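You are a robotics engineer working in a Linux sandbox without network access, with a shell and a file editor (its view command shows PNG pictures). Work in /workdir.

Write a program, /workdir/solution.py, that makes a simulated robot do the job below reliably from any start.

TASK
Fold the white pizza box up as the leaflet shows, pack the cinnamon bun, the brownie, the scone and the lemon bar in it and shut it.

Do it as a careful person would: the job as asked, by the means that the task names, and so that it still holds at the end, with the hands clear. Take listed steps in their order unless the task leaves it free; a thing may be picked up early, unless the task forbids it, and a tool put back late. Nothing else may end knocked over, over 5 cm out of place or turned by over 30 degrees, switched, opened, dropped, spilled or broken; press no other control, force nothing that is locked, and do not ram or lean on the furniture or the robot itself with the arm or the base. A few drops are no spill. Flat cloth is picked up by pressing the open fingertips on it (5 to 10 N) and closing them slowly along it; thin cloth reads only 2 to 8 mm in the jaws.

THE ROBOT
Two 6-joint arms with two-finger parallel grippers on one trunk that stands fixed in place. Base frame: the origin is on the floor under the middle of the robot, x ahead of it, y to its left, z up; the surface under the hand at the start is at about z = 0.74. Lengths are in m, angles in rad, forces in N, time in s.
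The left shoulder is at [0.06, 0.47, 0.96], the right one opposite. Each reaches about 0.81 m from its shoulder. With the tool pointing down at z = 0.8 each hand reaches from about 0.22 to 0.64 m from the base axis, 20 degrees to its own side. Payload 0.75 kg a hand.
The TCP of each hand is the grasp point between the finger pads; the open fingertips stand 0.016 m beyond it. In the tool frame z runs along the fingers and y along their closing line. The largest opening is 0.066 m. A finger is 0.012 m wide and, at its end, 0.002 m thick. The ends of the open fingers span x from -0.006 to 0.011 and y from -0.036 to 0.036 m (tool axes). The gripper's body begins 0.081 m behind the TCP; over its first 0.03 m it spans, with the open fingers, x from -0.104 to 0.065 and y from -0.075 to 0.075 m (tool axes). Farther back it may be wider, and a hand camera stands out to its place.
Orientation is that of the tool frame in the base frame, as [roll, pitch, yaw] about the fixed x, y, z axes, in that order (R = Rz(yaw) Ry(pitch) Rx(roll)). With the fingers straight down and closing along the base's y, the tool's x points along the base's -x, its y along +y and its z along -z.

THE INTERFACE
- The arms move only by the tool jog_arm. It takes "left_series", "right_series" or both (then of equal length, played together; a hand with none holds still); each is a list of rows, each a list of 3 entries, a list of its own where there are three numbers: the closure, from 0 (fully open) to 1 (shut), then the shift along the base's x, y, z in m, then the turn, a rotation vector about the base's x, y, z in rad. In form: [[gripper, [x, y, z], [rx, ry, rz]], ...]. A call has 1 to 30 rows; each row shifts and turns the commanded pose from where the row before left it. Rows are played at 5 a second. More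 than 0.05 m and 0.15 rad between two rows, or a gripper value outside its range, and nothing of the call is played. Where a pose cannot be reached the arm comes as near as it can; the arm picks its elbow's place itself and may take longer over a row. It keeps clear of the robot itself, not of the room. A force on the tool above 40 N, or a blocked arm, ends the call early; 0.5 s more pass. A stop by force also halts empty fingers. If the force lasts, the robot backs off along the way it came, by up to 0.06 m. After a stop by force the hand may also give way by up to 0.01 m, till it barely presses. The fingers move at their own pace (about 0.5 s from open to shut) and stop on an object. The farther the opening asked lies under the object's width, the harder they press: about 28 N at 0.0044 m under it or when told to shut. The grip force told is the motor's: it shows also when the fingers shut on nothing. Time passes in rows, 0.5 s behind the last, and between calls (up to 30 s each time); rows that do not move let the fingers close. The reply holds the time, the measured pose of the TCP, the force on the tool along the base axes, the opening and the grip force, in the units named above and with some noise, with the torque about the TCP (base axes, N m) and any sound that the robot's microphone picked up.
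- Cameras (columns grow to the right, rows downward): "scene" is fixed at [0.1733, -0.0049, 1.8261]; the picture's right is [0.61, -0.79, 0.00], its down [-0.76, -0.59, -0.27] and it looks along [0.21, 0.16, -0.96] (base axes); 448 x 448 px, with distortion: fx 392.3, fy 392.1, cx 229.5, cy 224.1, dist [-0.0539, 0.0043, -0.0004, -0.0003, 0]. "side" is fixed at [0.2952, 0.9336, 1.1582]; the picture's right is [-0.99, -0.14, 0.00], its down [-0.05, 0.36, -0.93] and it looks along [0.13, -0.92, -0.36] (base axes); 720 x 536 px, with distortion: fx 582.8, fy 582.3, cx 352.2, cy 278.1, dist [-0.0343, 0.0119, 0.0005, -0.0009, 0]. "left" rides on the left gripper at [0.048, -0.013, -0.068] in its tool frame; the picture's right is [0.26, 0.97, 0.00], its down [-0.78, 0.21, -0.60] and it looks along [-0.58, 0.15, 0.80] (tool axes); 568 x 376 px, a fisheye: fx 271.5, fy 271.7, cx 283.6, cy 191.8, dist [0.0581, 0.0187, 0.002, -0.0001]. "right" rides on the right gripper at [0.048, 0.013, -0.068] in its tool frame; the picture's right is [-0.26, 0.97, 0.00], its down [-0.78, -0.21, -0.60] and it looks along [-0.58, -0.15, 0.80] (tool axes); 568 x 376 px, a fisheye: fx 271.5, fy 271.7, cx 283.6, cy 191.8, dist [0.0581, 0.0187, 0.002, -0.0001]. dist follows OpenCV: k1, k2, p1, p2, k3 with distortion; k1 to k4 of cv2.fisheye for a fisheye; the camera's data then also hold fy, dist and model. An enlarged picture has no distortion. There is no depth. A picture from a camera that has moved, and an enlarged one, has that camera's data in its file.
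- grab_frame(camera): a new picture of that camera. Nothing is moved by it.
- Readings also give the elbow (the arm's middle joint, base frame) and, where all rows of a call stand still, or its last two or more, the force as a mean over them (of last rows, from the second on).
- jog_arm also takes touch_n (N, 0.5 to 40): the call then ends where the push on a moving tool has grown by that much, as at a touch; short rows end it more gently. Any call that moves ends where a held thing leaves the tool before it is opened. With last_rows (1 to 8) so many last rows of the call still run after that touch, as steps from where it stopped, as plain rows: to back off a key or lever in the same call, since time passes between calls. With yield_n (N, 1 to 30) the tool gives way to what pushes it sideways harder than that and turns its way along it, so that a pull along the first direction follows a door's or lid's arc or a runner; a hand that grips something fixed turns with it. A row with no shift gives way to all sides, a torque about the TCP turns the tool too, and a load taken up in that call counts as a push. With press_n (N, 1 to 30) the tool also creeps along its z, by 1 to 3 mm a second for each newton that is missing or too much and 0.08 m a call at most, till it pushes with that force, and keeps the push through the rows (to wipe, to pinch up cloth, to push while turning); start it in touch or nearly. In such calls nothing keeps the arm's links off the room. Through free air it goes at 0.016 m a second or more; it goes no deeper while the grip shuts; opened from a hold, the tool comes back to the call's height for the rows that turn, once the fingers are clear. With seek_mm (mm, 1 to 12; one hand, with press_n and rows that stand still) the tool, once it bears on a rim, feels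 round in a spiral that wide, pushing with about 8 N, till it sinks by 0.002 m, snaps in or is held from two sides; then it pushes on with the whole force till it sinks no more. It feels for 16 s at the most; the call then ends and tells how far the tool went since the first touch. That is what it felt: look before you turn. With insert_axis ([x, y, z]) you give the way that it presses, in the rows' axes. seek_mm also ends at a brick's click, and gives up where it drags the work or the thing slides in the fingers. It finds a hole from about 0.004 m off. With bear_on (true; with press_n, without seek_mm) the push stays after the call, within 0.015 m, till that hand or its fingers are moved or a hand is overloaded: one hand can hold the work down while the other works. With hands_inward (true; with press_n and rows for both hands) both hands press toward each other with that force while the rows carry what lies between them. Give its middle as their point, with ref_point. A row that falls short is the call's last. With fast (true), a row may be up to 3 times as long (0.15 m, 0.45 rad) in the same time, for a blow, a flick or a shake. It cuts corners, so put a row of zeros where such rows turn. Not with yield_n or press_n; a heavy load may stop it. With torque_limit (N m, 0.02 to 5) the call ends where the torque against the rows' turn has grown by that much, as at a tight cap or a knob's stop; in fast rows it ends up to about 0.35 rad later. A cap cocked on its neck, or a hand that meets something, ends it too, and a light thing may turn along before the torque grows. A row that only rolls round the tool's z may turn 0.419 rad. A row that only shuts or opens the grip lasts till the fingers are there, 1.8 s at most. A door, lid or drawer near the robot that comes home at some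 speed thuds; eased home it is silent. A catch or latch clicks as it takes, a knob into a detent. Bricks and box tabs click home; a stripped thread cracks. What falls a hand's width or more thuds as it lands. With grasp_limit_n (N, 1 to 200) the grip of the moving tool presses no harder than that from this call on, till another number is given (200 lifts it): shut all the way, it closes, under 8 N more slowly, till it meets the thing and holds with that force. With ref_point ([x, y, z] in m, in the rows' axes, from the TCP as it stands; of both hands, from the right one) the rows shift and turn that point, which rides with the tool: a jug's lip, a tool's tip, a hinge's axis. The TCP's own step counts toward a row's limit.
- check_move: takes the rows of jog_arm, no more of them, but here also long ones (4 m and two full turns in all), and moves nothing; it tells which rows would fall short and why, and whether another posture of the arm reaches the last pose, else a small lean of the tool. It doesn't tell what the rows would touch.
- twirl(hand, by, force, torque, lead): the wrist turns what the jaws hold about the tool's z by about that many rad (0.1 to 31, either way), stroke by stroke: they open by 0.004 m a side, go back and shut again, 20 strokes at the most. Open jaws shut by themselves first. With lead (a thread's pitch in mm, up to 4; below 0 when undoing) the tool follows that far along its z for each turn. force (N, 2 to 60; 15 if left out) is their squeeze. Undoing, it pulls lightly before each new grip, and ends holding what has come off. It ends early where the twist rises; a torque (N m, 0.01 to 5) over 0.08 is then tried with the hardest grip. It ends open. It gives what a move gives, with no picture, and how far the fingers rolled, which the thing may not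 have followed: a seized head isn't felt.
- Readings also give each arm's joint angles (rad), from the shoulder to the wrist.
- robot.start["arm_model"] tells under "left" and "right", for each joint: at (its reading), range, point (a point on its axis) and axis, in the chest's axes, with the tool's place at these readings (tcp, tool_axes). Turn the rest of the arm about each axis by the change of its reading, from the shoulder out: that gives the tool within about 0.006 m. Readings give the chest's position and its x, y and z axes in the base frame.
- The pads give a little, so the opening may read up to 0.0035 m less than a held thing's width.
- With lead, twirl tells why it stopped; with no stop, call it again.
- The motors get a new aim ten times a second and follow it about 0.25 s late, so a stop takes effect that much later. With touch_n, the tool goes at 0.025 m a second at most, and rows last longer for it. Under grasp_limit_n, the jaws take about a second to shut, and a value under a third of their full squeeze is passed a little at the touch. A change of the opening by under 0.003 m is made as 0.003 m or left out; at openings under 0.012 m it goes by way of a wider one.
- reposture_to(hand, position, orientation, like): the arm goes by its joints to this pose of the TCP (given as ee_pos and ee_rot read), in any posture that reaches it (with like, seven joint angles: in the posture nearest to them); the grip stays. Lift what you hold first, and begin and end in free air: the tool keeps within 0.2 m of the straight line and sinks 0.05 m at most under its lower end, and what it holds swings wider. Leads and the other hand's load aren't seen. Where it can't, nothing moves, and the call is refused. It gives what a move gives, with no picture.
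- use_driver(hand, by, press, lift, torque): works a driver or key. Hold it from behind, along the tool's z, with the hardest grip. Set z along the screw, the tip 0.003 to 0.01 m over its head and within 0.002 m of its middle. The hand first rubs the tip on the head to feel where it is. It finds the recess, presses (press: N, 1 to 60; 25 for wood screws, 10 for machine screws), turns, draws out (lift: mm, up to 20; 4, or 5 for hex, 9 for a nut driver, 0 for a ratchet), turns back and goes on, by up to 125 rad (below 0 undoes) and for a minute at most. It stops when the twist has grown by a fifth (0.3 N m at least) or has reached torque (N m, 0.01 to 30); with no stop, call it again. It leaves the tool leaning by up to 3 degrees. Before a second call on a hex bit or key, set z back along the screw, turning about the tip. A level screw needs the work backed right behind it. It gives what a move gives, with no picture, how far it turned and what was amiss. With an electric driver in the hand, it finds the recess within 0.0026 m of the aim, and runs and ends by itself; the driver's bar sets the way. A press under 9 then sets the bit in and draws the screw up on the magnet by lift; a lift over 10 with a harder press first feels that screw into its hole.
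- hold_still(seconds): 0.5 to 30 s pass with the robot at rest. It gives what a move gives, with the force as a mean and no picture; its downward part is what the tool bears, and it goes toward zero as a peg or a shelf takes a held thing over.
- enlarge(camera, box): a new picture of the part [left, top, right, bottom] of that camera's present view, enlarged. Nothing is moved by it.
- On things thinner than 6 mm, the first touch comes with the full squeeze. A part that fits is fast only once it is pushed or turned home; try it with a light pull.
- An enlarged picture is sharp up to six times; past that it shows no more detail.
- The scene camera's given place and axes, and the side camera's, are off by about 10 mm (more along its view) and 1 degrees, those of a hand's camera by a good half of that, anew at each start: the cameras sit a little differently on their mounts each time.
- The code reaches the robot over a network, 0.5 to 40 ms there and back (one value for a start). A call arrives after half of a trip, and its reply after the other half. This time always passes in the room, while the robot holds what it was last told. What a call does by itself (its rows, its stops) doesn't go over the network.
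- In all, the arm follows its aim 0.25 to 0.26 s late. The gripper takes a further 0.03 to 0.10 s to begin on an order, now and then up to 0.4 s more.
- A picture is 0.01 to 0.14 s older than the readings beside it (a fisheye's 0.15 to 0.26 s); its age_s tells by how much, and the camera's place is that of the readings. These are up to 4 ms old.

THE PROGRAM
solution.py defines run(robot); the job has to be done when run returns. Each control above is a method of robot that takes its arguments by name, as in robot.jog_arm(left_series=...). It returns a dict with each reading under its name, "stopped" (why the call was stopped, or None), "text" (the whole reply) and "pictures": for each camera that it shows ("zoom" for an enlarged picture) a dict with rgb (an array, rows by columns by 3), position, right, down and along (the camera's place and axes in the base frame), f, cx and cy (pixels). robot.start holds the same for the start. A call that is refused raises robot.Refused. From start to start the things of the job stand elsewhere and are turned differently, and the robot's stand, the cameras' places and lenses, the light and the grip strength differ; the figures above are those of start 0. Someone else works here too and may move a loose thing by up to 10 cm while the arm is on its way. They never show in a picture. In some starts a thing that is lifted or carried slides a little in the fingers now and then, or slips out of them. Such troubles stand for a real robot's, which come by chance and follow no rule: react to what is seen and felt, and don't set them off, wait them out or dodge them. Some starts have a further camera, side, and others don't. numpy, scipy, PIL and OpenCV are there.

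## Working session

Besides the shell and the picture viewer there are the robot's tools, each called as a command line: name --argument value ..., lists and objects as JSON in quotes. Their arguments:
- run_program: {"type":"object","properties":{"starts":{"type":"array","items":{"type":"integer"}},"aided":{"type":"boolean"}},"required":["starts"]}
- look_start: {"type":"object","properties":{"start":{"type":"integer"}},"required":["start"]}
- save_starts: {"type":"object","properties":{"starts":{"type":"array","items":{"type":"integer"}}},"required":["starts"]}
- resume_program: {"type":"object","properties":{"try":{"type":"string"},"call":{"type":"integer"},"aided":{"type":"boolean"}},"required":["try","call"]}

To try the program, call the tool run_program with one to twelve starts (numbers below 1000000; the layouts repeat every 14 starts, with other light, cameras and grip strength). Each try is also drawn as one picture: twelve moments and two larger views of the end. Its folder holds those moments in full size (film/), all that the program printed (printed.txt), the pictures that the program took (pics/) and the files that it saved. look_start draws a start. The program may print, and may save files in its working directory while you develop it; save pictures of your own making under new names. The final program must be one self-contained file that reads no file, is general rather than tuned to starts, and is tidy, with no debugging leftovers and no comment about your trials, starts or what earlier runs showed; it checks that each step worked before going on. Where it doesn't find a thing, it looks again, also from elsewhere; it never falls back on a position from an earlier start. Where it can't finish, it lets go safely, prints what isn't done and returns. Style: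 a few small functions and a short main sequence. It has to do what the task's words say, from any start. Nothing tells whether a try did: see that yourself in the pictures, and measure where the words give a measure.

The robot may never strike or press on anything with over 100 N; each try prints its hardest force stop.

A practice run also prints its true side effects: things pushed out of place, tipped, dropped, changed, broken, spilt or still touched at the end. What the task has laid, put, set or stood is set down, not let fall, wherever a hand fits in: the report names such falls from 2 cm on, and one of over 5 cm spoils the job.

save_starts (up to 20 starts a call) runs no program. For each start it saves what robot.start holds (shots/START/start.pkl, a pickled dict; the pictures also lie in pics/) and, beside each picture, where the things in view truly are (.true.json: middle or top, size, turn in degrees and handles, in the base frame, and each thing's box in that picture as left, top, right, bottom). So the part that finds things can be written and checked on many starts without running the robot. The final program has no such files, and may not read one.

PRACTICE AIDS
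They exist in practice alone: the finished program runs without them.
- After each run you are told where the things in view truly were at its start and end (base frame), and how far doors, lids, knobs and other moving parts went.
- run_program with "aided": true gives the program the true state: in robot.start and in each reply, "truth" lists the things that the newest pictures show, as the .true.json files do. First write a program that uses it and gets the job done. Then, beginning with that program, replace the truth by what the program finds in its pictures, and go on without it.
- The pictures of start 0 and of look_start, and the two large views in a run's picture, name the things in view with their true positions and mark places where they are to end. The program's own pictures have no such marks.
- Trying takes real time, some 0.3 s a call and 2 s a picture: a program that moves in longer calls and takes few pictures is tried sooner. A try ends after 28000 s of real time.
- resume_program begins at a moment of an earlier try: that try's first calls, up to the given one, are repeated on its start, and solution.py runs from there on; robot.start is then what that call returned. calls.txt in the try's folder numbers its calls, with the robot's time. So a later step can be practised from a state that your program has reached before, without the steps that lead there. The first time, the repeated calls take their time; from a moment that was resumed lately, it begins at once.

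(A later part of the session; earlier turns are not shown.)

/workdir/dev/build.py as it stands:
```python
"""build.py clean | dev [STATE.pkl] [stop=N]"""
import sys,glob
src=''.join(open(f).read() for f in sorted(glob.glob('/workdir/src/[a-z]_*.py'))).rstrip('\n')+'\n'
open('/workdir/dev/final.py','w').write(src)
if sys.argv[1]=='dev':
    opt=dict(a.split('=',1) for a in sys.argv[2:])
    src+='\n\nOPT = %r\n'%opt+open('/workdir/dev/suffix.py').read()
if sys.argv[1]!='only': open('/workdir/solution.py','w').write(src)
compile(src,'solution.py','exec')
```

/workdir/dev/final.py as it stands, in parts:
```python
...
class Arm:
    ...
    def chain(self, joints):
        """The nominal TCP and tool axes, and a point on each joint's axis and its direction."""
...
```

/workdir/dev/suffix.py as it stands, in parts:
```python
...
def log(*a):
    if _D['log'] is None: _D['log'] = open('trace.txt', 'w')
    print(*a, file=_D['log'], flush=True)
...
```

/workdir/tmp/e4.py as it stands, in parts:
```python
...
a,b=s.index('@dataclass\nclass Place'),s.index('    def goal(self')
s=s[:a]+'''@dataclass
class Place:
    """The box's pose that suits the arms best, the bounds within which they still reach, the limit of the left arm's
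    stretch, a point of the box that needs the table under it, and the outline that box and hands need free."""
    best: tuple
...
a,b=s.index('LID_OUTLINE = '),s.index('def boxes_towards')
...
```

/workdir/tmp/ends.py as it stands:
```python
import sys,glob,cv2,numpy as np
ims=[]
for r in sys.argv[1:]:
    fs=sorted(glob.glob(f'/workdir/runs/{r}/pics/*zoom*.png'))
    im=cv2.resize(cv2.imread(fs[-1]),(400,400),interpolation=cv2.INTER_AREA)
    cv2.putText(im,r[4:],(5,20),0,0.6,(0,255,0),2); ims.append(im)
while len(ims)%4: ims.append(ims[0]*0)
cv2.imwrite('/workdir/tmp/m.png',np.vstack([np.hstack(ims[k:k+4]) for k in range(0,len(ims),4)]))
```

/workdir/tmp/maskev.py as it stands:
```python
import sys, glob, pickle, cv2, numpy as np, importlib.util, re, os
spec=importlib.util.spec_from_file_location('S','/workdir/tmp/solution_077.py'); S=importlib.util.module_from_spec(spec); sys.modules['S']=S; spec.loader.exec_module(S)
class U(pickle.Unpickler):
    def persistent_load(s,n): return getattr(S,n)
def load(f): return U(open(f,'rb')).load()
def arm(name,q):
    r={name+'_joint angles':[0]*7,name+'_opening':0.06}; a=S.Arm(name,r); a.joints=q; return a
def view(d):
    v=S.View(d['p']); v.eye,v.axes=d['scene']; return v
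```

```bash
cd /workdir; cat > tmp/lg.py <<'E'
from maskev import *
np.set_printoptions(precision=1,suppress=True,linewidth=200)
f=open('/workdir/runs/%s/log.pkl'%sys.argv[1],'rb')
while True:
    try: d=pickle.load(f)
    except EOFError: break
    if int(sys.argv[2])<=d['call']<=int(sys.argv[3]):
        L=d['left']; a=arm('left',L['q']); t=a.chain(L['q'])[0]
        print(d['call'],d['where'],d['control'],d['moved'],d['stopped'],'tcp',t,'cmd',L['cmd'][0],'q-w',1000*(L['q']-L['wanted']),'F',L['load'][:3])
E
cd tmp; python3 lg.py 079_start52 426 456; sed -n '/^c440/,/^c447/p' ../runs/079_start52/trace.txt | cut -c1-200
```

```text
426 bend_ear:1175 jog_arm ['right'] None tcp [400.7  48.6 773.6] cmd [400.1  52.4 769.3] q-w [-1.   1.3  1.7 -1.3 -1.   3.6] F [ 0.9 -0.9  9.2]
427 bend_ear:1177 hold_still [] None tcp [400.7  48.6 773.6] cmd [400.1  52.4 769.3] q-w [-1.   1.3  1.7 -1.3 -1.   5.6] F [-0.6 -0.7  9.2]
428 bend_ear:1178 jog_arm ['right'] None tcp [400.7  48.6 773.6] cmd [400.1  52.4 769.3] q-w [-1.   1.3  1.7 -1.3 -1.   5.6] F [-0.2 -1.4  9.5]
429 refold_back_ears:1362 jog_arm ['right'] None tcp [400.7  48.6 773.6] cmd [400.1  52.4 769.3] q-w [-1.   1.3  1.7 -1.3 -1.   5.6] F [ 0.4 -0.9 10. ]
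430 refold_back_ears:1363 jog_arm ['right'] None tcp [400.7  48.6 773.6] cmd [400.1  52.4 769.3] q-w [-1.   1.3  1.7 -1.3 -1.   5.6] F [ 0.5 -0.2  9.1]
431 reposture:620 reposture_to [] None tcp [400.7  48.6 773.6] cmd [400.1  52.4 769.3] q-w [-1.   1.3  1.7 -1.3 -1.   5.6] F [ 0.6 -0.2 10.4]
433 refold_back_ears:1360 jog_arm ['right'] None tcp [400.7  48.6 773.6] cmd [400.1  52.4 769.3] q-w [-1.   1.3  1.7 -1.3 -1.   5.6] F [-0.2 -0.5  9.5]
434 bend_ear:1169 jog_arm ['right'] None tcp [400.7  48.6 773.6] cmd [400.1  52.4 769.3] q-w [-1.   1.3  1.7 -1.3 -1.   5.6] F [-0.1 -0.3  9.4]
435 bend_ear:1170 jog_arm ['right'] None tcp [400.9  48.8 773.7] cmd [400.1  52.4 769.3] q-w [-1.   1.3  1.7  0.7 -1.   5.6] F [-0.2 -1.2  9.9]
436 bend_ear:1172 hold_still [] None tcp [400.9  48.8 773.7] cmd [400.1  52.4 769.3] q-w [-1.   1.3  1.7  0.7 -1.   5.6] F [0.1 0.1 9. ]
437 bend_ear:1173 jog_arm ['right'] None tcp [400.9  48.8 773.7] cmd [400.1  52.4 769.3] q-w [-1.   1.3  1.7  0.7 -1.   5.6] F [ 0.1 -1.   8.3]
438 bend_ear:1174 jog_arm ['right'] None tcp [400.9  48.8 773.7] cmd [400.1  52.4 769.3] q-w [-1.   1.3  1.7  0.7 -1.   5.6] F [ 0.3 -1.4 10.5]
439 bend_ear:1175 jog_arm ['right'] None tcp [400.9  48.8 773.7] cmd [400.1  52.4 769.3] q-w [-1.   1.3  1.7  0.7 -1.   5.6] F [ 0.1 -0.2  8.5]
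440 bend_ear:1177 hold_still [] None tcp [400.3  49.2 773.1] cmd [400.1  52.4 769.3] q-w [-1.   1.3  3.7 -1.3 -1.   5.6] F [-0.6  1.3  9.6]
441 bend_ear:1178 jog_arm ['right'] None tcp [400.7  48.6 773.6] cmd [400.1  52.4 769.3] q-w [-1.   1.3  1.7 -1.3 -1.   5.6] F [-0.3  0.3  8.9]
442 refold_back_ears:1362 jog_arm ['right'] None tcp [400.7  48.6 773.6] cmd [400.1  52.4 769.3] q-w [-1.   1.3  1.7 -1.3 -1.   5.6] F [-0.6 -0.5 10.1]
443 refold_back_ears:1363 jog_arm ['right'] None tcp [400.7  48.6 773.6] cmd [400.1  52.4 769.3] q-w [-1.   1.3  1.7 -1.3 -1.   5.6] F [0.  1.2 9.1]
444 reposture:620 reposture_to [] None tcp [400.7  48.6 773.6] cmd [400.1  52.4 769.3] q-w [-1.   1.3  1.7 -1.3 -1.   5.6] F [-0.4 -0.1  9.5]
446 raise_back:1374 jog_arm ['left'] None tcp [404.2  66.  765.3] cmd [409.6  60.7 785.6] q-w [ 0.2 19.1  1.4 15.4 15.2 -6. ] F [ 4.1 -6.2 -4.1]
447 raise_back:1375 jog_arm ['right'] None tcp [403.8  65.5 765.8] cmd [409.6  60.7 785.6] q-w [ 0.2 17.1  4.4  8.4 11.2 -4. ] F [ 3.8 -3.5 -3.4]
448 raise_back:1376 jog_arm ['right'] None tcp [403.5  65.8 766.3] cmd [409.6  60.7 785.6] q-w [ 0.2 15.1  6.4  8.4 11.2 -4. ] F [ 4.3 -3.3 -3.4]
449 raise_back:1377 jog_arm ['left', 'right'] None tcp [402.   55.7 766.3] cmd [403.5  47.2 775.5] q-w [ 6.3 11.8  7.7 -1.9 -0.9 -3.6] F [-3.3  6.4  1.7]
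450 raise_back:1378 jog_arm ['right'] None tcp [401.3  56.  764.9] cmd [403.5  47.2 775.5] q-w [ 4.3 15.8  4.7  2.1  4.1 -7.6] F [-2.7  5.3  1.2]
451 raise_back:1379 hold_still [] None tcp [402.1  55.  765.5] cmd [403.5  47.2 775.5] q-w [ 4.3 16.8  0.7  2.1  4.1 -7.6] F [-1.8  3.1  1.5]
452 raise_back:1381 jog_arm ['right'] None tcp [401.6  54.7 765.5] cmd [403.5  47.2 775.5] q-w [ 3.3 16.8  0.7  2.1  4.1 -7.6] F [-2.3  3.2  1.5]
453 raise_back:1382 jog_arm ['right'] None tcp [402.1  54.1 766. ] cmd [403.5  47.2 775.5] q-w [ 3.3 16.8 -1.3  2.1  4.1 -7.6] F [-1.7  2.6  0.5]
454 reposture:620 reposture_to [] None tcp [402.1  54.1 766. ] cmd [403.5  47.2 775.5] q-w [ 3.3 16.8 -1.3  2.1  4.1 -7.6] F [-2.3  2.7  0.6]
456 slant_lid:1390 jog_arm ['left'] None tcp [404.   62.7 764.3] cmd [408.8  57.  785. ] q-w [ 0.3 16.8  8.6  6.9  1.7 -7.1] F [ 4.9 -5.  -4.4]
c440 780s bend_ear:1177 | l e[-2  0 -2] F[  1  -1 -10] o8.3 | r e[ 1 -2 -1] F[ 2  6 -2] o23.1
c441 782s bend_ear:1178 | r e[-1 -1  0] F[-1 -4  3] o63.0
c442 782s refold_back_ears:1362 | r e[1 1 2] F[1 1 3] o63.0
c443 785s refold_back_ears:1363 | r e[0 0 1] F[-1 -2 -3] o63.0
c444 786s reposture:620 | r e[-1  0 -1] F[ 1 -1 -1] o63.0
  pic 83 call 445 scene look:752
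  L83 [398.2 -32.6 -10.7] moved [0.5 0.6 0.3] mis 0.03 err [1.2 2.4 0.3]  NBE=88/87 1.0s
c446 788s raise_back:1374 | l e[ -5   6 -12] F[-5  5  4] o8.3
c447 792s raise_back:1375 | r e[-1  0 -2] F[-1  0 -2] o0.0
```

```bash
cd /workdir; python3 dev/build.py clean; md5sum solution.py; wc -l solution.py; awk 'length>120' solution.py | wc -l; python3 -m pyflakes solution.py 2>&1 | head; cp solution.py tmp/solution_080.py; rm -rf src_080; cp -r src src_080; diff tmp/solution_077.py solution.py | grep -c '^[<>]'; python3 tmp/ends.py $(ls runs | grep 078_)
```

```text
3c6e3e1dbc444a5ac9900c61d2ced922  solution.py
1779 solution.py
0
python3.13: No module named pyflakes
66
```

View /workdir/tmp/m.png

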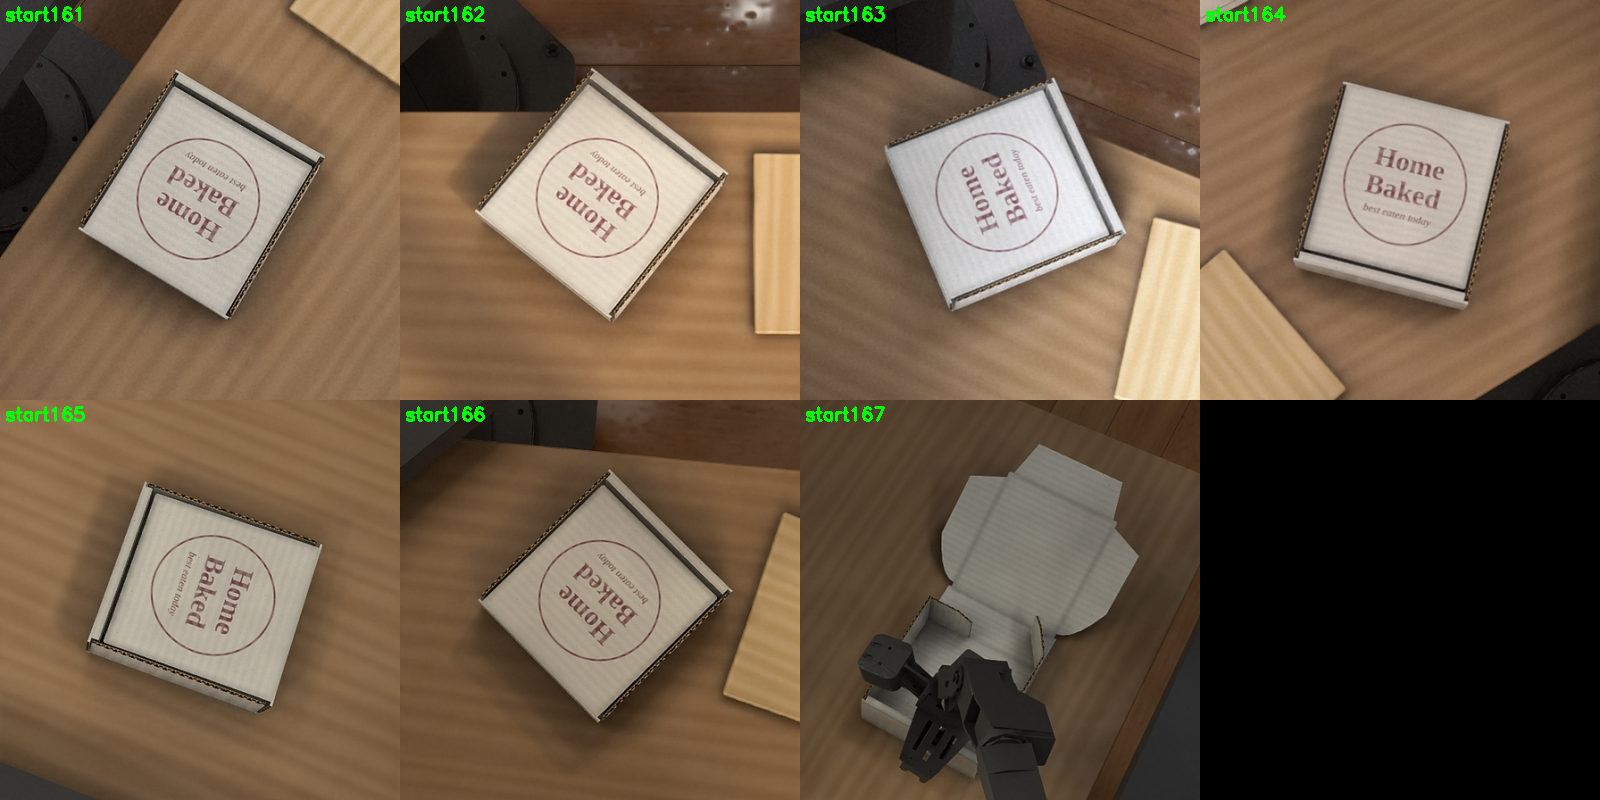

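run_program --starts '[168,169,170,171,172,173,174]'

```text
start 168: the program ran to its end; ended at 978 s after 503 calls; force stops 0; side effects: none; picture: runs/080_start168/film.png
truly, at the start (base frame, m): white pizza box middle [0.433, -0.027, 0.741], turned 160.0 degrees; cinnamon bun middle [0.441, 0.375, 0.762], turned 114.0 degrees; white pizza box inside top [0.433, -0.029, 0.743], turned 160.0 degrees; brownie middle [0.475, 0.293, 0.761], turned 120.0 degrees; scone middle [0.392, 0.254, 0.763], turned 134.0 degrees; lemon bar middle [0.356, 0.336, 0.76], turned -161.0 degrees; bun board middle [0.416, 0.315, 0.745], turned -66.0 degrees; white pizza box right side middle [0.337, 0.007, 0.741], turned to -0.0 degrees (shut 90.0, open 0.0); white pizza box right back ear middle [0.302, -0.093, 0.741], turned to 0.0 degrees (shut 90.0, open 0.0); white pizza box back wall middle [0.397, -0.128, 0.741], turned to -0.0 degrees (shut 90.0, open 0.0); white pizza box right front ear middle [0.374, 0.108, 0.741], turned to -0.0 degrees (shut 90.0, open 0.0); white pizza box front wall middle [0.47, 0.074, 0.741], turned to -0.0 degrees (shut 90.0, open 0.0); white pizza box right lid wing middle [0.276, -0.197, 0.741], turned to 0.0 degrees (shut 90.0, open 0.0); white pizza box lid middle [0.363, -0.224, 0.741], turned to 0.0 degrees (shut 90.0, open 0.0); white pizza box left side middle [0.53, -0.062, 0.741], turned to -0.0 degrees (shut 90.0, open 0.0); white pizza box left back ear middle [0.494, -0.162, 0.741], turned to 0.0 degrees (shut 90.0, open 0.0)
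truly, at the end (base frame, m): white pizza box middle [0.378, 0.022, 0.741], turned -180.0 degrees; cinnamon bun middle [0.351, -0.02, 0.755], turned 44.0 degrees; white pizza box inside top [0.378, 0.02, 0.743], turned -180.0 degrees; brownie middle [0.347, 0.049, 0.754], turned 91.0 degrees; scone middle [0.407, 0.047, 0.757], turned 76.0 degrees; lemon bar middle [0.412, -0.017, 0.753], turned 91.0 degrees; bun board middle [0.416, 0.315, 0.745], turned -66.0 degrees
truly, parts that move: white pizza box right side turns from 90 (shut) to 0 (open) degrees: -0 at the start, -0 to 153.6 on the way, 89.5 at the end; white pizza box right back ear turns from 90 (shut) to 0 (open) degrees: 0 at the start, -54.6 to 154.8 on the way, 89.6 at the end; white pizza box back wall turns from 90 (shut) to 0 (open) degrees: -0 at the start, -2.1 to 90.5 on the way, 87.6 at the end; white pizza box right front ear turns from 90 (shut) to 0 (open) degrees: -0 at the start, -54.6 to 155.5 on the way, 89.6 at the end; white pizza box front wall turns from 90 (shut) to 0 (open) degrees: -0 at the start, -0 to 91.4 on the way, 89.5 at the end; white pizza box right lid wing turns from 90 (shut) to 0 (open) degrees: 0 at the start, 0 to 159 on the way, 93.6 at the end; white pizza box lid turns from 90 (shut) to 0 (open) degrees: 0 at the start, -2.4 to 94 on the way, 94 at the end; white pizza box left side turns from 90 (shut) to 0 (open) degrees: -0 at the start, -0 to 149.5 on the way, 89.5 at the end
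Could not crease the near wing yet.
The box is folded, packed and shut.

start 169: the program ran to its end; ended at 906 s after 477 calls; force stops 0; side effects: none; picture: runs/080_start169/film.png
truly, at the start (base frame, m): white pizza box middle [0.39, 0.006, 0.741], turned 180.0 degrees; cinnamon bun middle [0.442, 0.301, 0.762], turned 17.0 degrees; white pizza box inside top [0.39, 0.004, 0.743], turned 180.0 degrees; brownie middle [0.356, 0.277, 0.761], turned 23.0 degrees; scone middle [0.328, 0.365, 0.763], turned 37.0 degrees; lemon bar middle [0.414, 0.39, 0.76], turned 102.0 degrees; white pizza box right side middle [0.287, 0.006, 0.741], turned to -0.0 degrees (shut 90.0, open 0.0); white pizza box back wall middle [0.389, -0.101, 0.741], turned to -0.0 degrees (shut 90.0, open 0.0); white pizza box right back ear middle [0.287, -0.101, 0.741], turned to 0.0 degrees (shut 90.0, open 0.0); white pizza box front wall middle [0.39, 0.113, 0.741], turned to -0.0 degrees (shut 90.0, open 0.0); white pizza box right front ear middle [0.288, 0.114, 0.741], turned to -0.0 degrees (shut 90.0, open 0.0); white pizza box left side middle [0.492, 0.006, 0.741], turned to -0.0 degrees (shut 90.0, open 0.0); white pizza box wall top middle [0.39, 0.142, 0.741], turned to -0.0 degrees (shut 90.0, open 0.0); white pizza box left back ear middle [0.491, -0.101, 0.741], turned to 0.0 degrees (shut 90.0, open 0.0); white pizza box inner wall middle [0.39, 0.171, 0.741], turned to 0.0 degrees (shut 90.0, open 0.0); white pizza box left front ear middle [0.492, 0.114, 0.741], turned to -0.0 degrees (shut 90.0, open 0.0)
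truly, at the end (base frame, m): white pizza box middle [0.379, 0.023, 0.741], turned -178.0 degrees; cinnamon bun middle [0.354, -0.024, 0.755], turned 1.0 degrees; white pizza box inside top [0.379, 0.021, 0.743], turned -178.0 degrees; brownie middle [0.345, 0.044, 0.754], turned 3.0 degrees; scone middle [0.407, 0.044, 0.757], turned -32.0 degrees; lemon bar middle [0.414, -0.012, 0.753], turned 92.0 degrees; bun board middle [0.385, 0.333, 0.745], turned -163.0 degrees; white pizza box wall top middle [0.376, 0.101, 0.793], turned to 85.6 degrees (shut 90.0, open 0.0)
truly, parts that move: white pizza box right side turns from 90 (shut) to 0 (open) degrees: -0 at the start, -0 to 153.1 on the way, 89.6 at the end; white pizza box back wall turns from 90 (shut) to 0 (open) degrees: -0 at the start, -2 to 90.5 on the way, 87.7 at the end; white pizza box right back ear turns from 90 (shut) to 0 (open) degrees: 0 at the start, -52.8 to 152.9 on the way, 89.7 at the end; white pizza box front wall turns from 90 (shut) to 0 (open) degrees: -0 at the start, -0 to 91.1 on the way, 89.5 at the end; white pizza box right front ear turns from 90 (shut) to 0 (open) degrees: -0 at the start, -52.8 to 156.4 on the way, 89.6 at the end; white pizza box left side turns from 90 (shut) to 0 (open) degrees: -0 at the start, -0 to 152.7 on the way, 89.6 at the end; white pizza box wall top turns from 90 (shut) to 0 (open) degrees: -0 at the start, -0.2 to 97.7 on the way, 85.6 at the end; white pizza box left back ear turns from 90 (shut) to 0 (open) degrees: 0 at the start, -50 to 155.5 on the way, 89.7 at the end
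The box is folded, packed and shut.

start 170: the program ran to its end; ended at 962 s after 507 calls; force stops 0; side effects: none; picture: runs/080_start170/film.png
truly, at the start (base frame, m): white pizza box middle [0.418, -0.05, 0.741], turned 150.0 degrees; cinnamon bun middle [0.378, 0.405, 0.762], turned 90.0 degrees; white pizza box inside top [0.417, -0.051, 0.743], turned 150.0 degrees; brownie middle [0.376, 0.316, 0.761], turned 96.0 degrees; scone middle [0.284, 0.315, 0.763], turned 110.0 degrees; lemon bar middle [0.285, 0.404, 0.76], turned 175.0 degrees; white pizza box right side middle [0.329, 0.002, 0.741], turned to -0.0 degrees (shut 90.0, open 0.0); white pizza box right front ear middle [0.384, 0.094, 0.741], turned to -0.0 degrees (shut 90.0, open 0.0); white pizza box right back ear middle [0.276, -0.09, 0.741], turned to 0.0 degrees (shut 90.0, open 0.0); bun board middle [0.331, 0.36, 0.745], turned -90.0 degrees; white pizza box front wall middle [0.472, 0.043, 0.741], turned to -0.0 degrees (shut 90.0, open 0.0); white pizza box wall top middle [0.486, 0.068, 0.741], turned to -0.0 degrees (shut 90.0, open 0.0); white pizza box back wall middle [0.363, -0.142, 0.741], turned to -0.0 degrees (shut 90.0, open 0.0); white pizza box inner wall middle [0.501, 0.092, 0.741], turned to 0.0 degrees (shut 90.0, open 0.0); white pizza box right lid wing middle [0.231, -0.187, 0.741], turned to 0.0 degrees (shut 90.0, open 0.0); towel middle [0.518, 0.535, 0.756], its own corners [[0.572, 0.636, 0.745], [0.435, 0.614, 0.742], [0.442, 0.417, 0.743], [0.594, 0.466, 0.741]], 26% lying open
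truly, at the end (base frame, m): white pizza box middle [0.389, 0.016, 0.741], turned -180.0 degrees; cinnamon bun middle [0.363, -0.028, 0.755], turned -14.0 degrees; white pizza box inside top [0.389, 0.014, 0.743], turned -180.0 degrees; brownie middle [0.356, 0.036, 0.754], turned 1.0 degrees; scone middle [0.417, 0.041, 0.757], turned 53.0 degrees; lemon bar middle [0.424, -0.032, 0.753], turned 91.0 degrees; bun board middle [0.331, 0.36, 0.745], turned -90.0 degrees; towel middle [0.518, 0.535, 0.756], its own corners [[0.572, 0.636, 0.745], [0.435, 0.614, 0.742], [0.442, 0.417, 0.743], [0.594, 0.466, 0.741]], 26% lying open
truly, parts that move: white pizza box right side turns from 90 (shut) to 0 (open) degrees: -0 at the start, -0 to 151.9 on the way, 89.6 at the end; white pizza box right front ear turns from 90 (shut) to 0 (open) degrees: -0 at the start, -48.5 to 154.4 on the way, 89.6 at the end; white pizza box right back ear turns from 90 (shut) to 0 (open) degrees: 0 at the start, -48.4 to 154.3 on the way, 89.8 at the end; white pizza box front wall turns from 90 (shut) to 0 (open) degrees: -0 at the start, -0 to 91.1 on the way, 89.6 at the end; white pizza box wall top turns from 90 (shut) to 0 (open) degrees: -0 at the start, -0.1 to 96.9 on the way, 82.4 at the end; white pizza box back wall turns from 90 (shut) to 0 (open) degrees: -0 at the start, -1.8 to 90.5 on the way, 87.7 at the end; white pizza box inner wall turns from 90 (shut) to 0 (open) degrees: 0 at the start, 0 to 109.9 on the way, 98 at the end; white pizza box right lid wing turns from 90 (shut) to 0 (open) degrees: 0 at the start, 0 to 156.7 on the way, 92.5 at the end
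The box is folded, packed and shut.

start 171: the program ran to its end; ended at 926 s after 492 calls; force stops 0; side effects: none; picture: runs/080_start171/film.png
truly, at the start (base frame, m): white pizza box middle [0.4, -0.003, 0.741], turned -151.0 degrees; cinnamon bun middle [0.484, 0.324, 0.762], turned 89.0 degrees; white pizza box inside top [0.401, -0.004, 0.743], turned -151.0 degrees; brownie middle [0.481, 0.235, 0.761], turned 95.0 degrees; scone middle [0.389, 0.236, 0.763], turned 109.0 degrees; lemon bar middle [0.391, 0.325, 0.76], turned 174.0 degrees; bun board middle [0.437, 0.28, 0.745], turned -91.0 degrees; white pizza box right side middle [0.311, -0.053, 0.741], turned to -0.0 degrees (shut 90.0, open 0.0); white pizza box right front ear middle [0.258, 0.041, 0.741], turned to -0.0 degrees (shut 90.0, open 0.0); white pizza box front wall middle [0.347, 0.091, 0.741], turned to -0.0 degrees (shut 90.0, open 0.0); white pizza box right back ear middle [0.364, -0.146, 0.741], turned to 0.0 degrees (shut 90.0, open 0.0); white pizza box wall top middle [0.333, 0.116, 0.741], turned to -0.0 degrees (shut 90.0, open 0.0); white pizza box left front ear middle [0.436, 0.141, 0.741], turned to -0.0 degrees (shut 90.0, open 0.0); white pizza box inner wall middle [0.319, 0.141, 0.741], turned to -0.0 degrees (shut 90.0, open 0.0); white pizza box back wall middle [0.453, -0.096, 0.741], turned to -0.0 degrees (shut 90.0, open 0.0); white pizza box left side middle [0.489, 0.048, 0.741], turned to -0.0 degrees (shut 90.0, open 0.0)
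truly, at the end (base frame, m): white pizza box middle [0.387, 0.02, 0.741], turned -179.0 degrees; cinnamon bun middle [0.361, -0.023, 0.755], turned -5.0 degrees; white pizza box inside top [0.387, 0.018, 0.743], turned -179.0 degrees; brownie middle [0.354, 0.046, 0.754], turned 3.0 degrees; scone middle [0.416, 0.048, 0.757], turned 55.0 degrees; lemon bar middle [0.422, -0.02, 0.753], turned 92.0 degrees; bun board middle [0.437, 0.28, 0.745], turned -91.0 degrees
truly, parts that move: white pizza box right side turns from 90 (shut) to 0 (open) degrees: -0 at the start, -0 to 150.9 on the way, 89.6 at the end; white pizza box right front ear turns from 90 (shut) to 0 (open) degrees: -0 at the start, -44.8 to 155 on the way, 89.6 at the end; white pizza box front wall turns from 90 (shut) to 0 (open) degrees: -0 at the start, -0.1 to 91.2 on the way, 89.5 at the end; white pizza box right back ear turns from 90 (shut) to 0 (open) degrees: 0 at the start, -44.8 to 153.1 on the way, 89.7 at the end; white pizza box wall top turns from 90 (shut) to 0 (open) degrees: -0 at the start, -0.2 to 97.6 on the way, 86.5 at the end; white pizza box left front ear turns from 90 (shut) to 0 (open) degrees: -0 at the start, -37.8 to 156.5 on the way, 89.6 at the end; white pizza box inner wall turns from 90 (shut) to 0 (open) degrees: -0 at the start, -0 to 110.6 on the way, 94 at the end; white pizza box back wall turns from 90 (shut) to 0 (open) degrees: -0 at the start, -1.9 to 90.5 on the way, 87.7 at the end
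The box is folded, packed and shut.

start 172: the program ran to its end; ended at 958 s after 504 calls; force stops 0; side effects: none; picture: runs/080_start172/film.png
truly, at the start (base frame, m): white pizza box middle [0.369, -0.051, 0.741], turned -174.0 degrees; cinnamon bun middle [0.473, 0.325, 0.762], turned 91.0 degrees; white pizza box inside top [0.369, -0.053, 0.743], turned -174.0 degrees; brownie middle [0.473, 0.236, 0.761], turned 97.0 degrees; scone middle [0.381, 0.233, 0.763], turned 111.0 degrees; lemon bar middle [0.38, 0.322, 0.76], turned 176.0 degrees; bun board middle [0.427, 0.279, 0.745], turned -89.0 degrees; white pizza box right side middle [0.268, -0.063, 0.741], turned to -0.0 degrees (shut 90.0, open 0.0); white pizza box right front ear middle [0.256, 0.044, 0.741], turned to -0.0 degrees (shut 90.0, open 0.0); white pizza box front wall middle [0.357, 0.055, 0.741], turned to -0.0 degrees (shut 90.0, open 0.0); white pizza box wall top middle [0.354, 0.084, 0.741], turned to -0.0 degrees (shut 90.0, open 0.0); white pizza box right back ear middle [0.28, -0.169, 0.741], turned to 0.0 degrees (shut 90.0, open 0.0); white pizza box inner wall middle [0.351, 0.112, 0.741], turned to 0.0 degrees (shut 90.0, open 0.0); white pizza box back wall middle [0.381, -0.158, 0.741], turned to -0.0 degrees (shut 90.0, open 0.0); white pizza box left side middle [0.471, -0.04, 0.741], turned to -0.0 degrees (shut 90.0, open 0.0); white pizza box left front ear middle [0.459, 0.067, 0.741], turned to -0.0 degrees (shut 90.0, open 0.0)
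truly, at the end (base frame, m): white pizza box middle [0.39, 0.018, 0.741], turned -179.0 degrees; cinnamon bun middle [0.365, -0.03, 0.755], turned 18.0 degrees; white pizza box inside top [0.39, 0.016, 0.743], turned -179.0 degrees; brownie middle [0.356, 0.045, 0.754], turned 3.0 degrees; scone middle [0.417, 0.045, 0.757], turned 59.0 degrees; lemon bar middle [0.425, -0.019, 0.753], turned 92.0 degrees; bun board middle [0.427, 0.279, 0.745], turned -89.0 degrees
truly, parts that move: white pizza box right side turns from 90 (shut) to 0 (open) degrees: -0 at the start, -0 to 150 on the way, 89.6 at the end; white pizza box right front ear turns from 90 (shut) to 0 (open) degrees: -0 at the start, -41.4 to 157.6 on the way, 89.6 at the end; white pizza box front wall turns from 90 (shut) to 0 (open) degrees: -0 at the start, -0 to 90.8 on the way, 89.6 at the end; white pizza box wall top turns from 90 (shut) to 0 (open) degrees: -0 at the start, -0.1 to 91 on the way, 82.7 at the end; white pizza box right back ear turns from 90 (shut) to 0 (open) degrees: 0 at the start, -41.3 to 155.5 on the way, 89.8 at the end; white pizza box inner wall turns from 90 (shut) to 0 (open) degrees: 0 at the start, 0 to 107.6 on the way, 97.7 at the end; white pizza box back wall turns from 90 (shut) to 0 (open) degrees: -0 at the start, -2 to 90.5 on the way, 87.7 at the end; white pizza box left side turns from 90 (shut) to 0 (open) degrees: -0 at the start, -0 to 151.8 on the way, 89.6 at the end
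Could not crease the near wing yet.
Could not pack the brownie: the brownie is not under the hand.
The box is folded, packed and shut.

start 173: the program ran to its end; ended at 951 s after 497 calls; force stops 0; side effects: none; picture: runs/080_start173/film.png
truly, at the start (base frame, m): white pizza box middle [0.471, -0.064, 0.741], turned -162.0 degrees; cinnamon bun middle [0.458, 0.333, 0.762], turned 99.0 degrees; white pizza box inside top [0.471, -0.066, 0.743], turned -162.0 degrees; brownie middle [0.47, 0.245, 0.761], turned 105.0 degrees; scone middle [0.379, 0.229, 0.763], turned 119.0 degrees; lemon bar middle [0.366, 0.317, 0.76], turned -176.0 degrees; bun board middle [0.419, 0.281, 0.745], turned -81.0 degrees; white pizza box right front ear middle [0.34, 0.006, 0.741], turned to -0.0 degrees (shut 90.0, open 0.0); white pizza box right side middle [0.374, -0.096, 0.741], turned to -0.0 degrees (shut 90.0, open 0.0); white pizza box front wall middle [0.437, 0.038, 0.741], turned to -0.0 degrees (shut 90.0, open 0.0); white pizza box wall top middle [0.428, 0.065, 0.741], turned to -0.0 degrees (shut 90.0, open 0.0); white pizza box inner wall middle [0.419, 0.092, 0.741], turned to 0.0 degrees (shut 90.0, open 0.0); white pizza box right back ear middle [0.408, -0.198, 0.741], turned to 0.0 degrees (shut 90.0, open 0.0); white pizza box left front ear middle [0.534, 0.07, 0.741], turned to -0.0 degrees (shut 90.0, open 0.0); white pizza box back wall middle [0.505, -0.166, 0.741], turned to -0.0 degrees (shut 90.0, open 0.0); white pizza box left side middle [0.568, -0.032, 0.741], turned to -0.0 degrees (shut 90.0, open 0.0)
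truly, at the end (base frame, m): white pizza box middle [0.378, 0.018, 0.741], turned -180.0 degrees; cinnamon bun middle [0.352, -0.027, 0.755], turned 28.0 degrees; white pizza box inside top [0.378, 0.016, 0.743], turned -180.0 degrees; brownie middle [0.345, 0.043, 0.754], turned 3.0 degrees; scone middle [0.405, 0.039, 0.757], turned 74.0 degrees; lemon bar middle [0.414, -0.022, 0.753], turned 90.0 degrees; bun board middle [0.419, 0.281, 0.745], turned -81.0 degrees
truly, parts that move: white pizza box right front ear turns from 90 (shut) to 0 (open) degrees: -0 at the start, -43.9 to 157.9 on the way, 89.6 at the end; white pizza box right side turns from 90 (shut) to 0 (open) degrees: -0 at the start, -0 to 150.7 on the way, 89.6 at the end; white pizza box front wall turns from 90 (shut) to 0 (open) degrees: -0 at the start, -0 to 91.5 on the way, 89.5 at the end; white pizza box wall top turns from 90 (shut) to 0 (open) degrees: -0 at the start, -0.2 to 97.5 on the way, 83.8 at the end; white pizza box inner wall turns from 90 (shut) to 0 (open) degrees: 0 at the start, 0 to 108.6 on the way, 96.6 at the end; white pizza box right back ear turns from 90 (shut) to 0 (open) degrees: 0 at the start, -43.8 to 153.8 on the way, 89.7 at the end; white pizza box left front ear turns from 90 (shut) to 0 (open) degrees: -0 at the start, -36.4 to 156.2 on the way, 89.6 at the end; white pizza box back wall turns from 90 (shut) to 0 (open) degrees: -0 at the start, -1.9 to 90.5 on the way, 87.7 at the end
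Could not crease the near wing yet.
The box is folded, packed and shut.

start 174: the program ran to its end; ended at 986 s after 527 calls; force stops 0; side effects: none; picture: runs/080_start174/film.png
truly, at the start (base frame, m): white pizza box middle [0.449, -0.088, 0.741], turned 157.0 degrees; cinnamon bun middle [0.328, 0.352, 0.762], turned -176.0 degrees; white pizza box inside top [0.448, -0.09, 0.743], turned 157.0 degrees; brownie middle [0.417, 0.356, 0.761], turned -170.0 degrees; scone middle [0.424, 0.264, 0.763], turned -156.0 degrees; lemon bar middle [0.335, 0.259, 0.76], turned -91.0 degrees; white pizza box right side middle [0.355, -0.048, 0.741], turned to -0.0 degrees (shut 90.0, open 0.0); bun board middle [0.376, 0.308, 0.745], turned 4.0 degrees; white pizza box right front ear middle [0.397, 0.051, 0.741], turned to -0.0 degrees (shut 90.0, open 0.0); white pizza box right back ear middle [0.313, -0.147, 0.741], turned to 0.0 degrees (shut 90.0, open 0.0); white pizza box front wall middle [0.491, 0.01, 0.741], turned to -0.0 degrees (shut 90.0, open 0.0); white pizza box back wall middle [0.407, -0.187, 0.741], turned to -0.0 degrees (shut 90.0, open 0.0); white pizza box wall top middle [0.503, 0.037, 0.741], turned to -0.0 degrees (shut 90.0, open 0.0); white pizza box inner wall middle [0.514, 0.063, 0.741], turned to 0.0 degrees (shut 90.0, open 0.0); white pizza box left side middle [0.543, -0.128, 0.741], turned to -0.0 degrees (shut 90.0, open 0.0); white pizza box right lid wing middle [0.282, -0.248, 0.741], turned to 0.0 degrees (shut 90.0, open 0.0)
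truly, at the end (base frame, m): white pizza box middle [0.381, 0.017, 0.741], turned -178.0 degrees; cinnamon bun middle [0.358, -0.027, 0.755], turned 169.0 degrees; white pizza box inside top [0.381, 0.016, 0.743], turned -178.0 degrees; brownie middle [0.349, 0.037, 0.754], turned 92.0 degrees; scone middle [0.409, 0.042, 0.757], turned 145.0 degrees; lemon bar middle [0.415, -0.018, 0.753], turned -88.0 degrees; bun board middle [0.376, 0.308, 0.745], turned 4.0 degrees
truly, parts that move: white pizza box right side turns from 90 (shut) to 0 (open) degrees: -0 at the start, -0 to 153 on the way, 89.6 at the end; white pizza box right front ear turns from 90 (shut) to 0 (open) degrees: -0 at the start, -52.6 to 155.8 on the way, 89.6 at the end; white pizza box right back ear turns from 90 (shut) to 0 (open) degrees: 0 at the start, -52.6 to 153.7 on the way, 89.5 at the end; white pizza box front wall turns from 90 (shut) to 0 (open) degrees: -0 at the start, -0 to 91.2 on the way, 89.5 at the end; white pizza box back wall turns from 90 (shut) to 0 (open) degrees: -0 at the start, -1.8 to 90.5 on the way, 87.7 at the end; white pizza box wall top turns from 90 (shut) to 0 (open) degrees: -0 at the start, -0.1 to 97.8 on the way, 83.5 at the end; white pizza box inner wall turns from 90 (shut) to 0 (open) degrees: 0 at the start, 0 to 110.1 on the way, 97 at the end; white pizza box left side turns from 90 (shut) to 0 (open) degrees: -0 at the start, -0 to 153.5 on the way, 89.6 at the end
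Could not pack the brownie: the brownie is not under the hand.
The box is folded, packed and shut.
```

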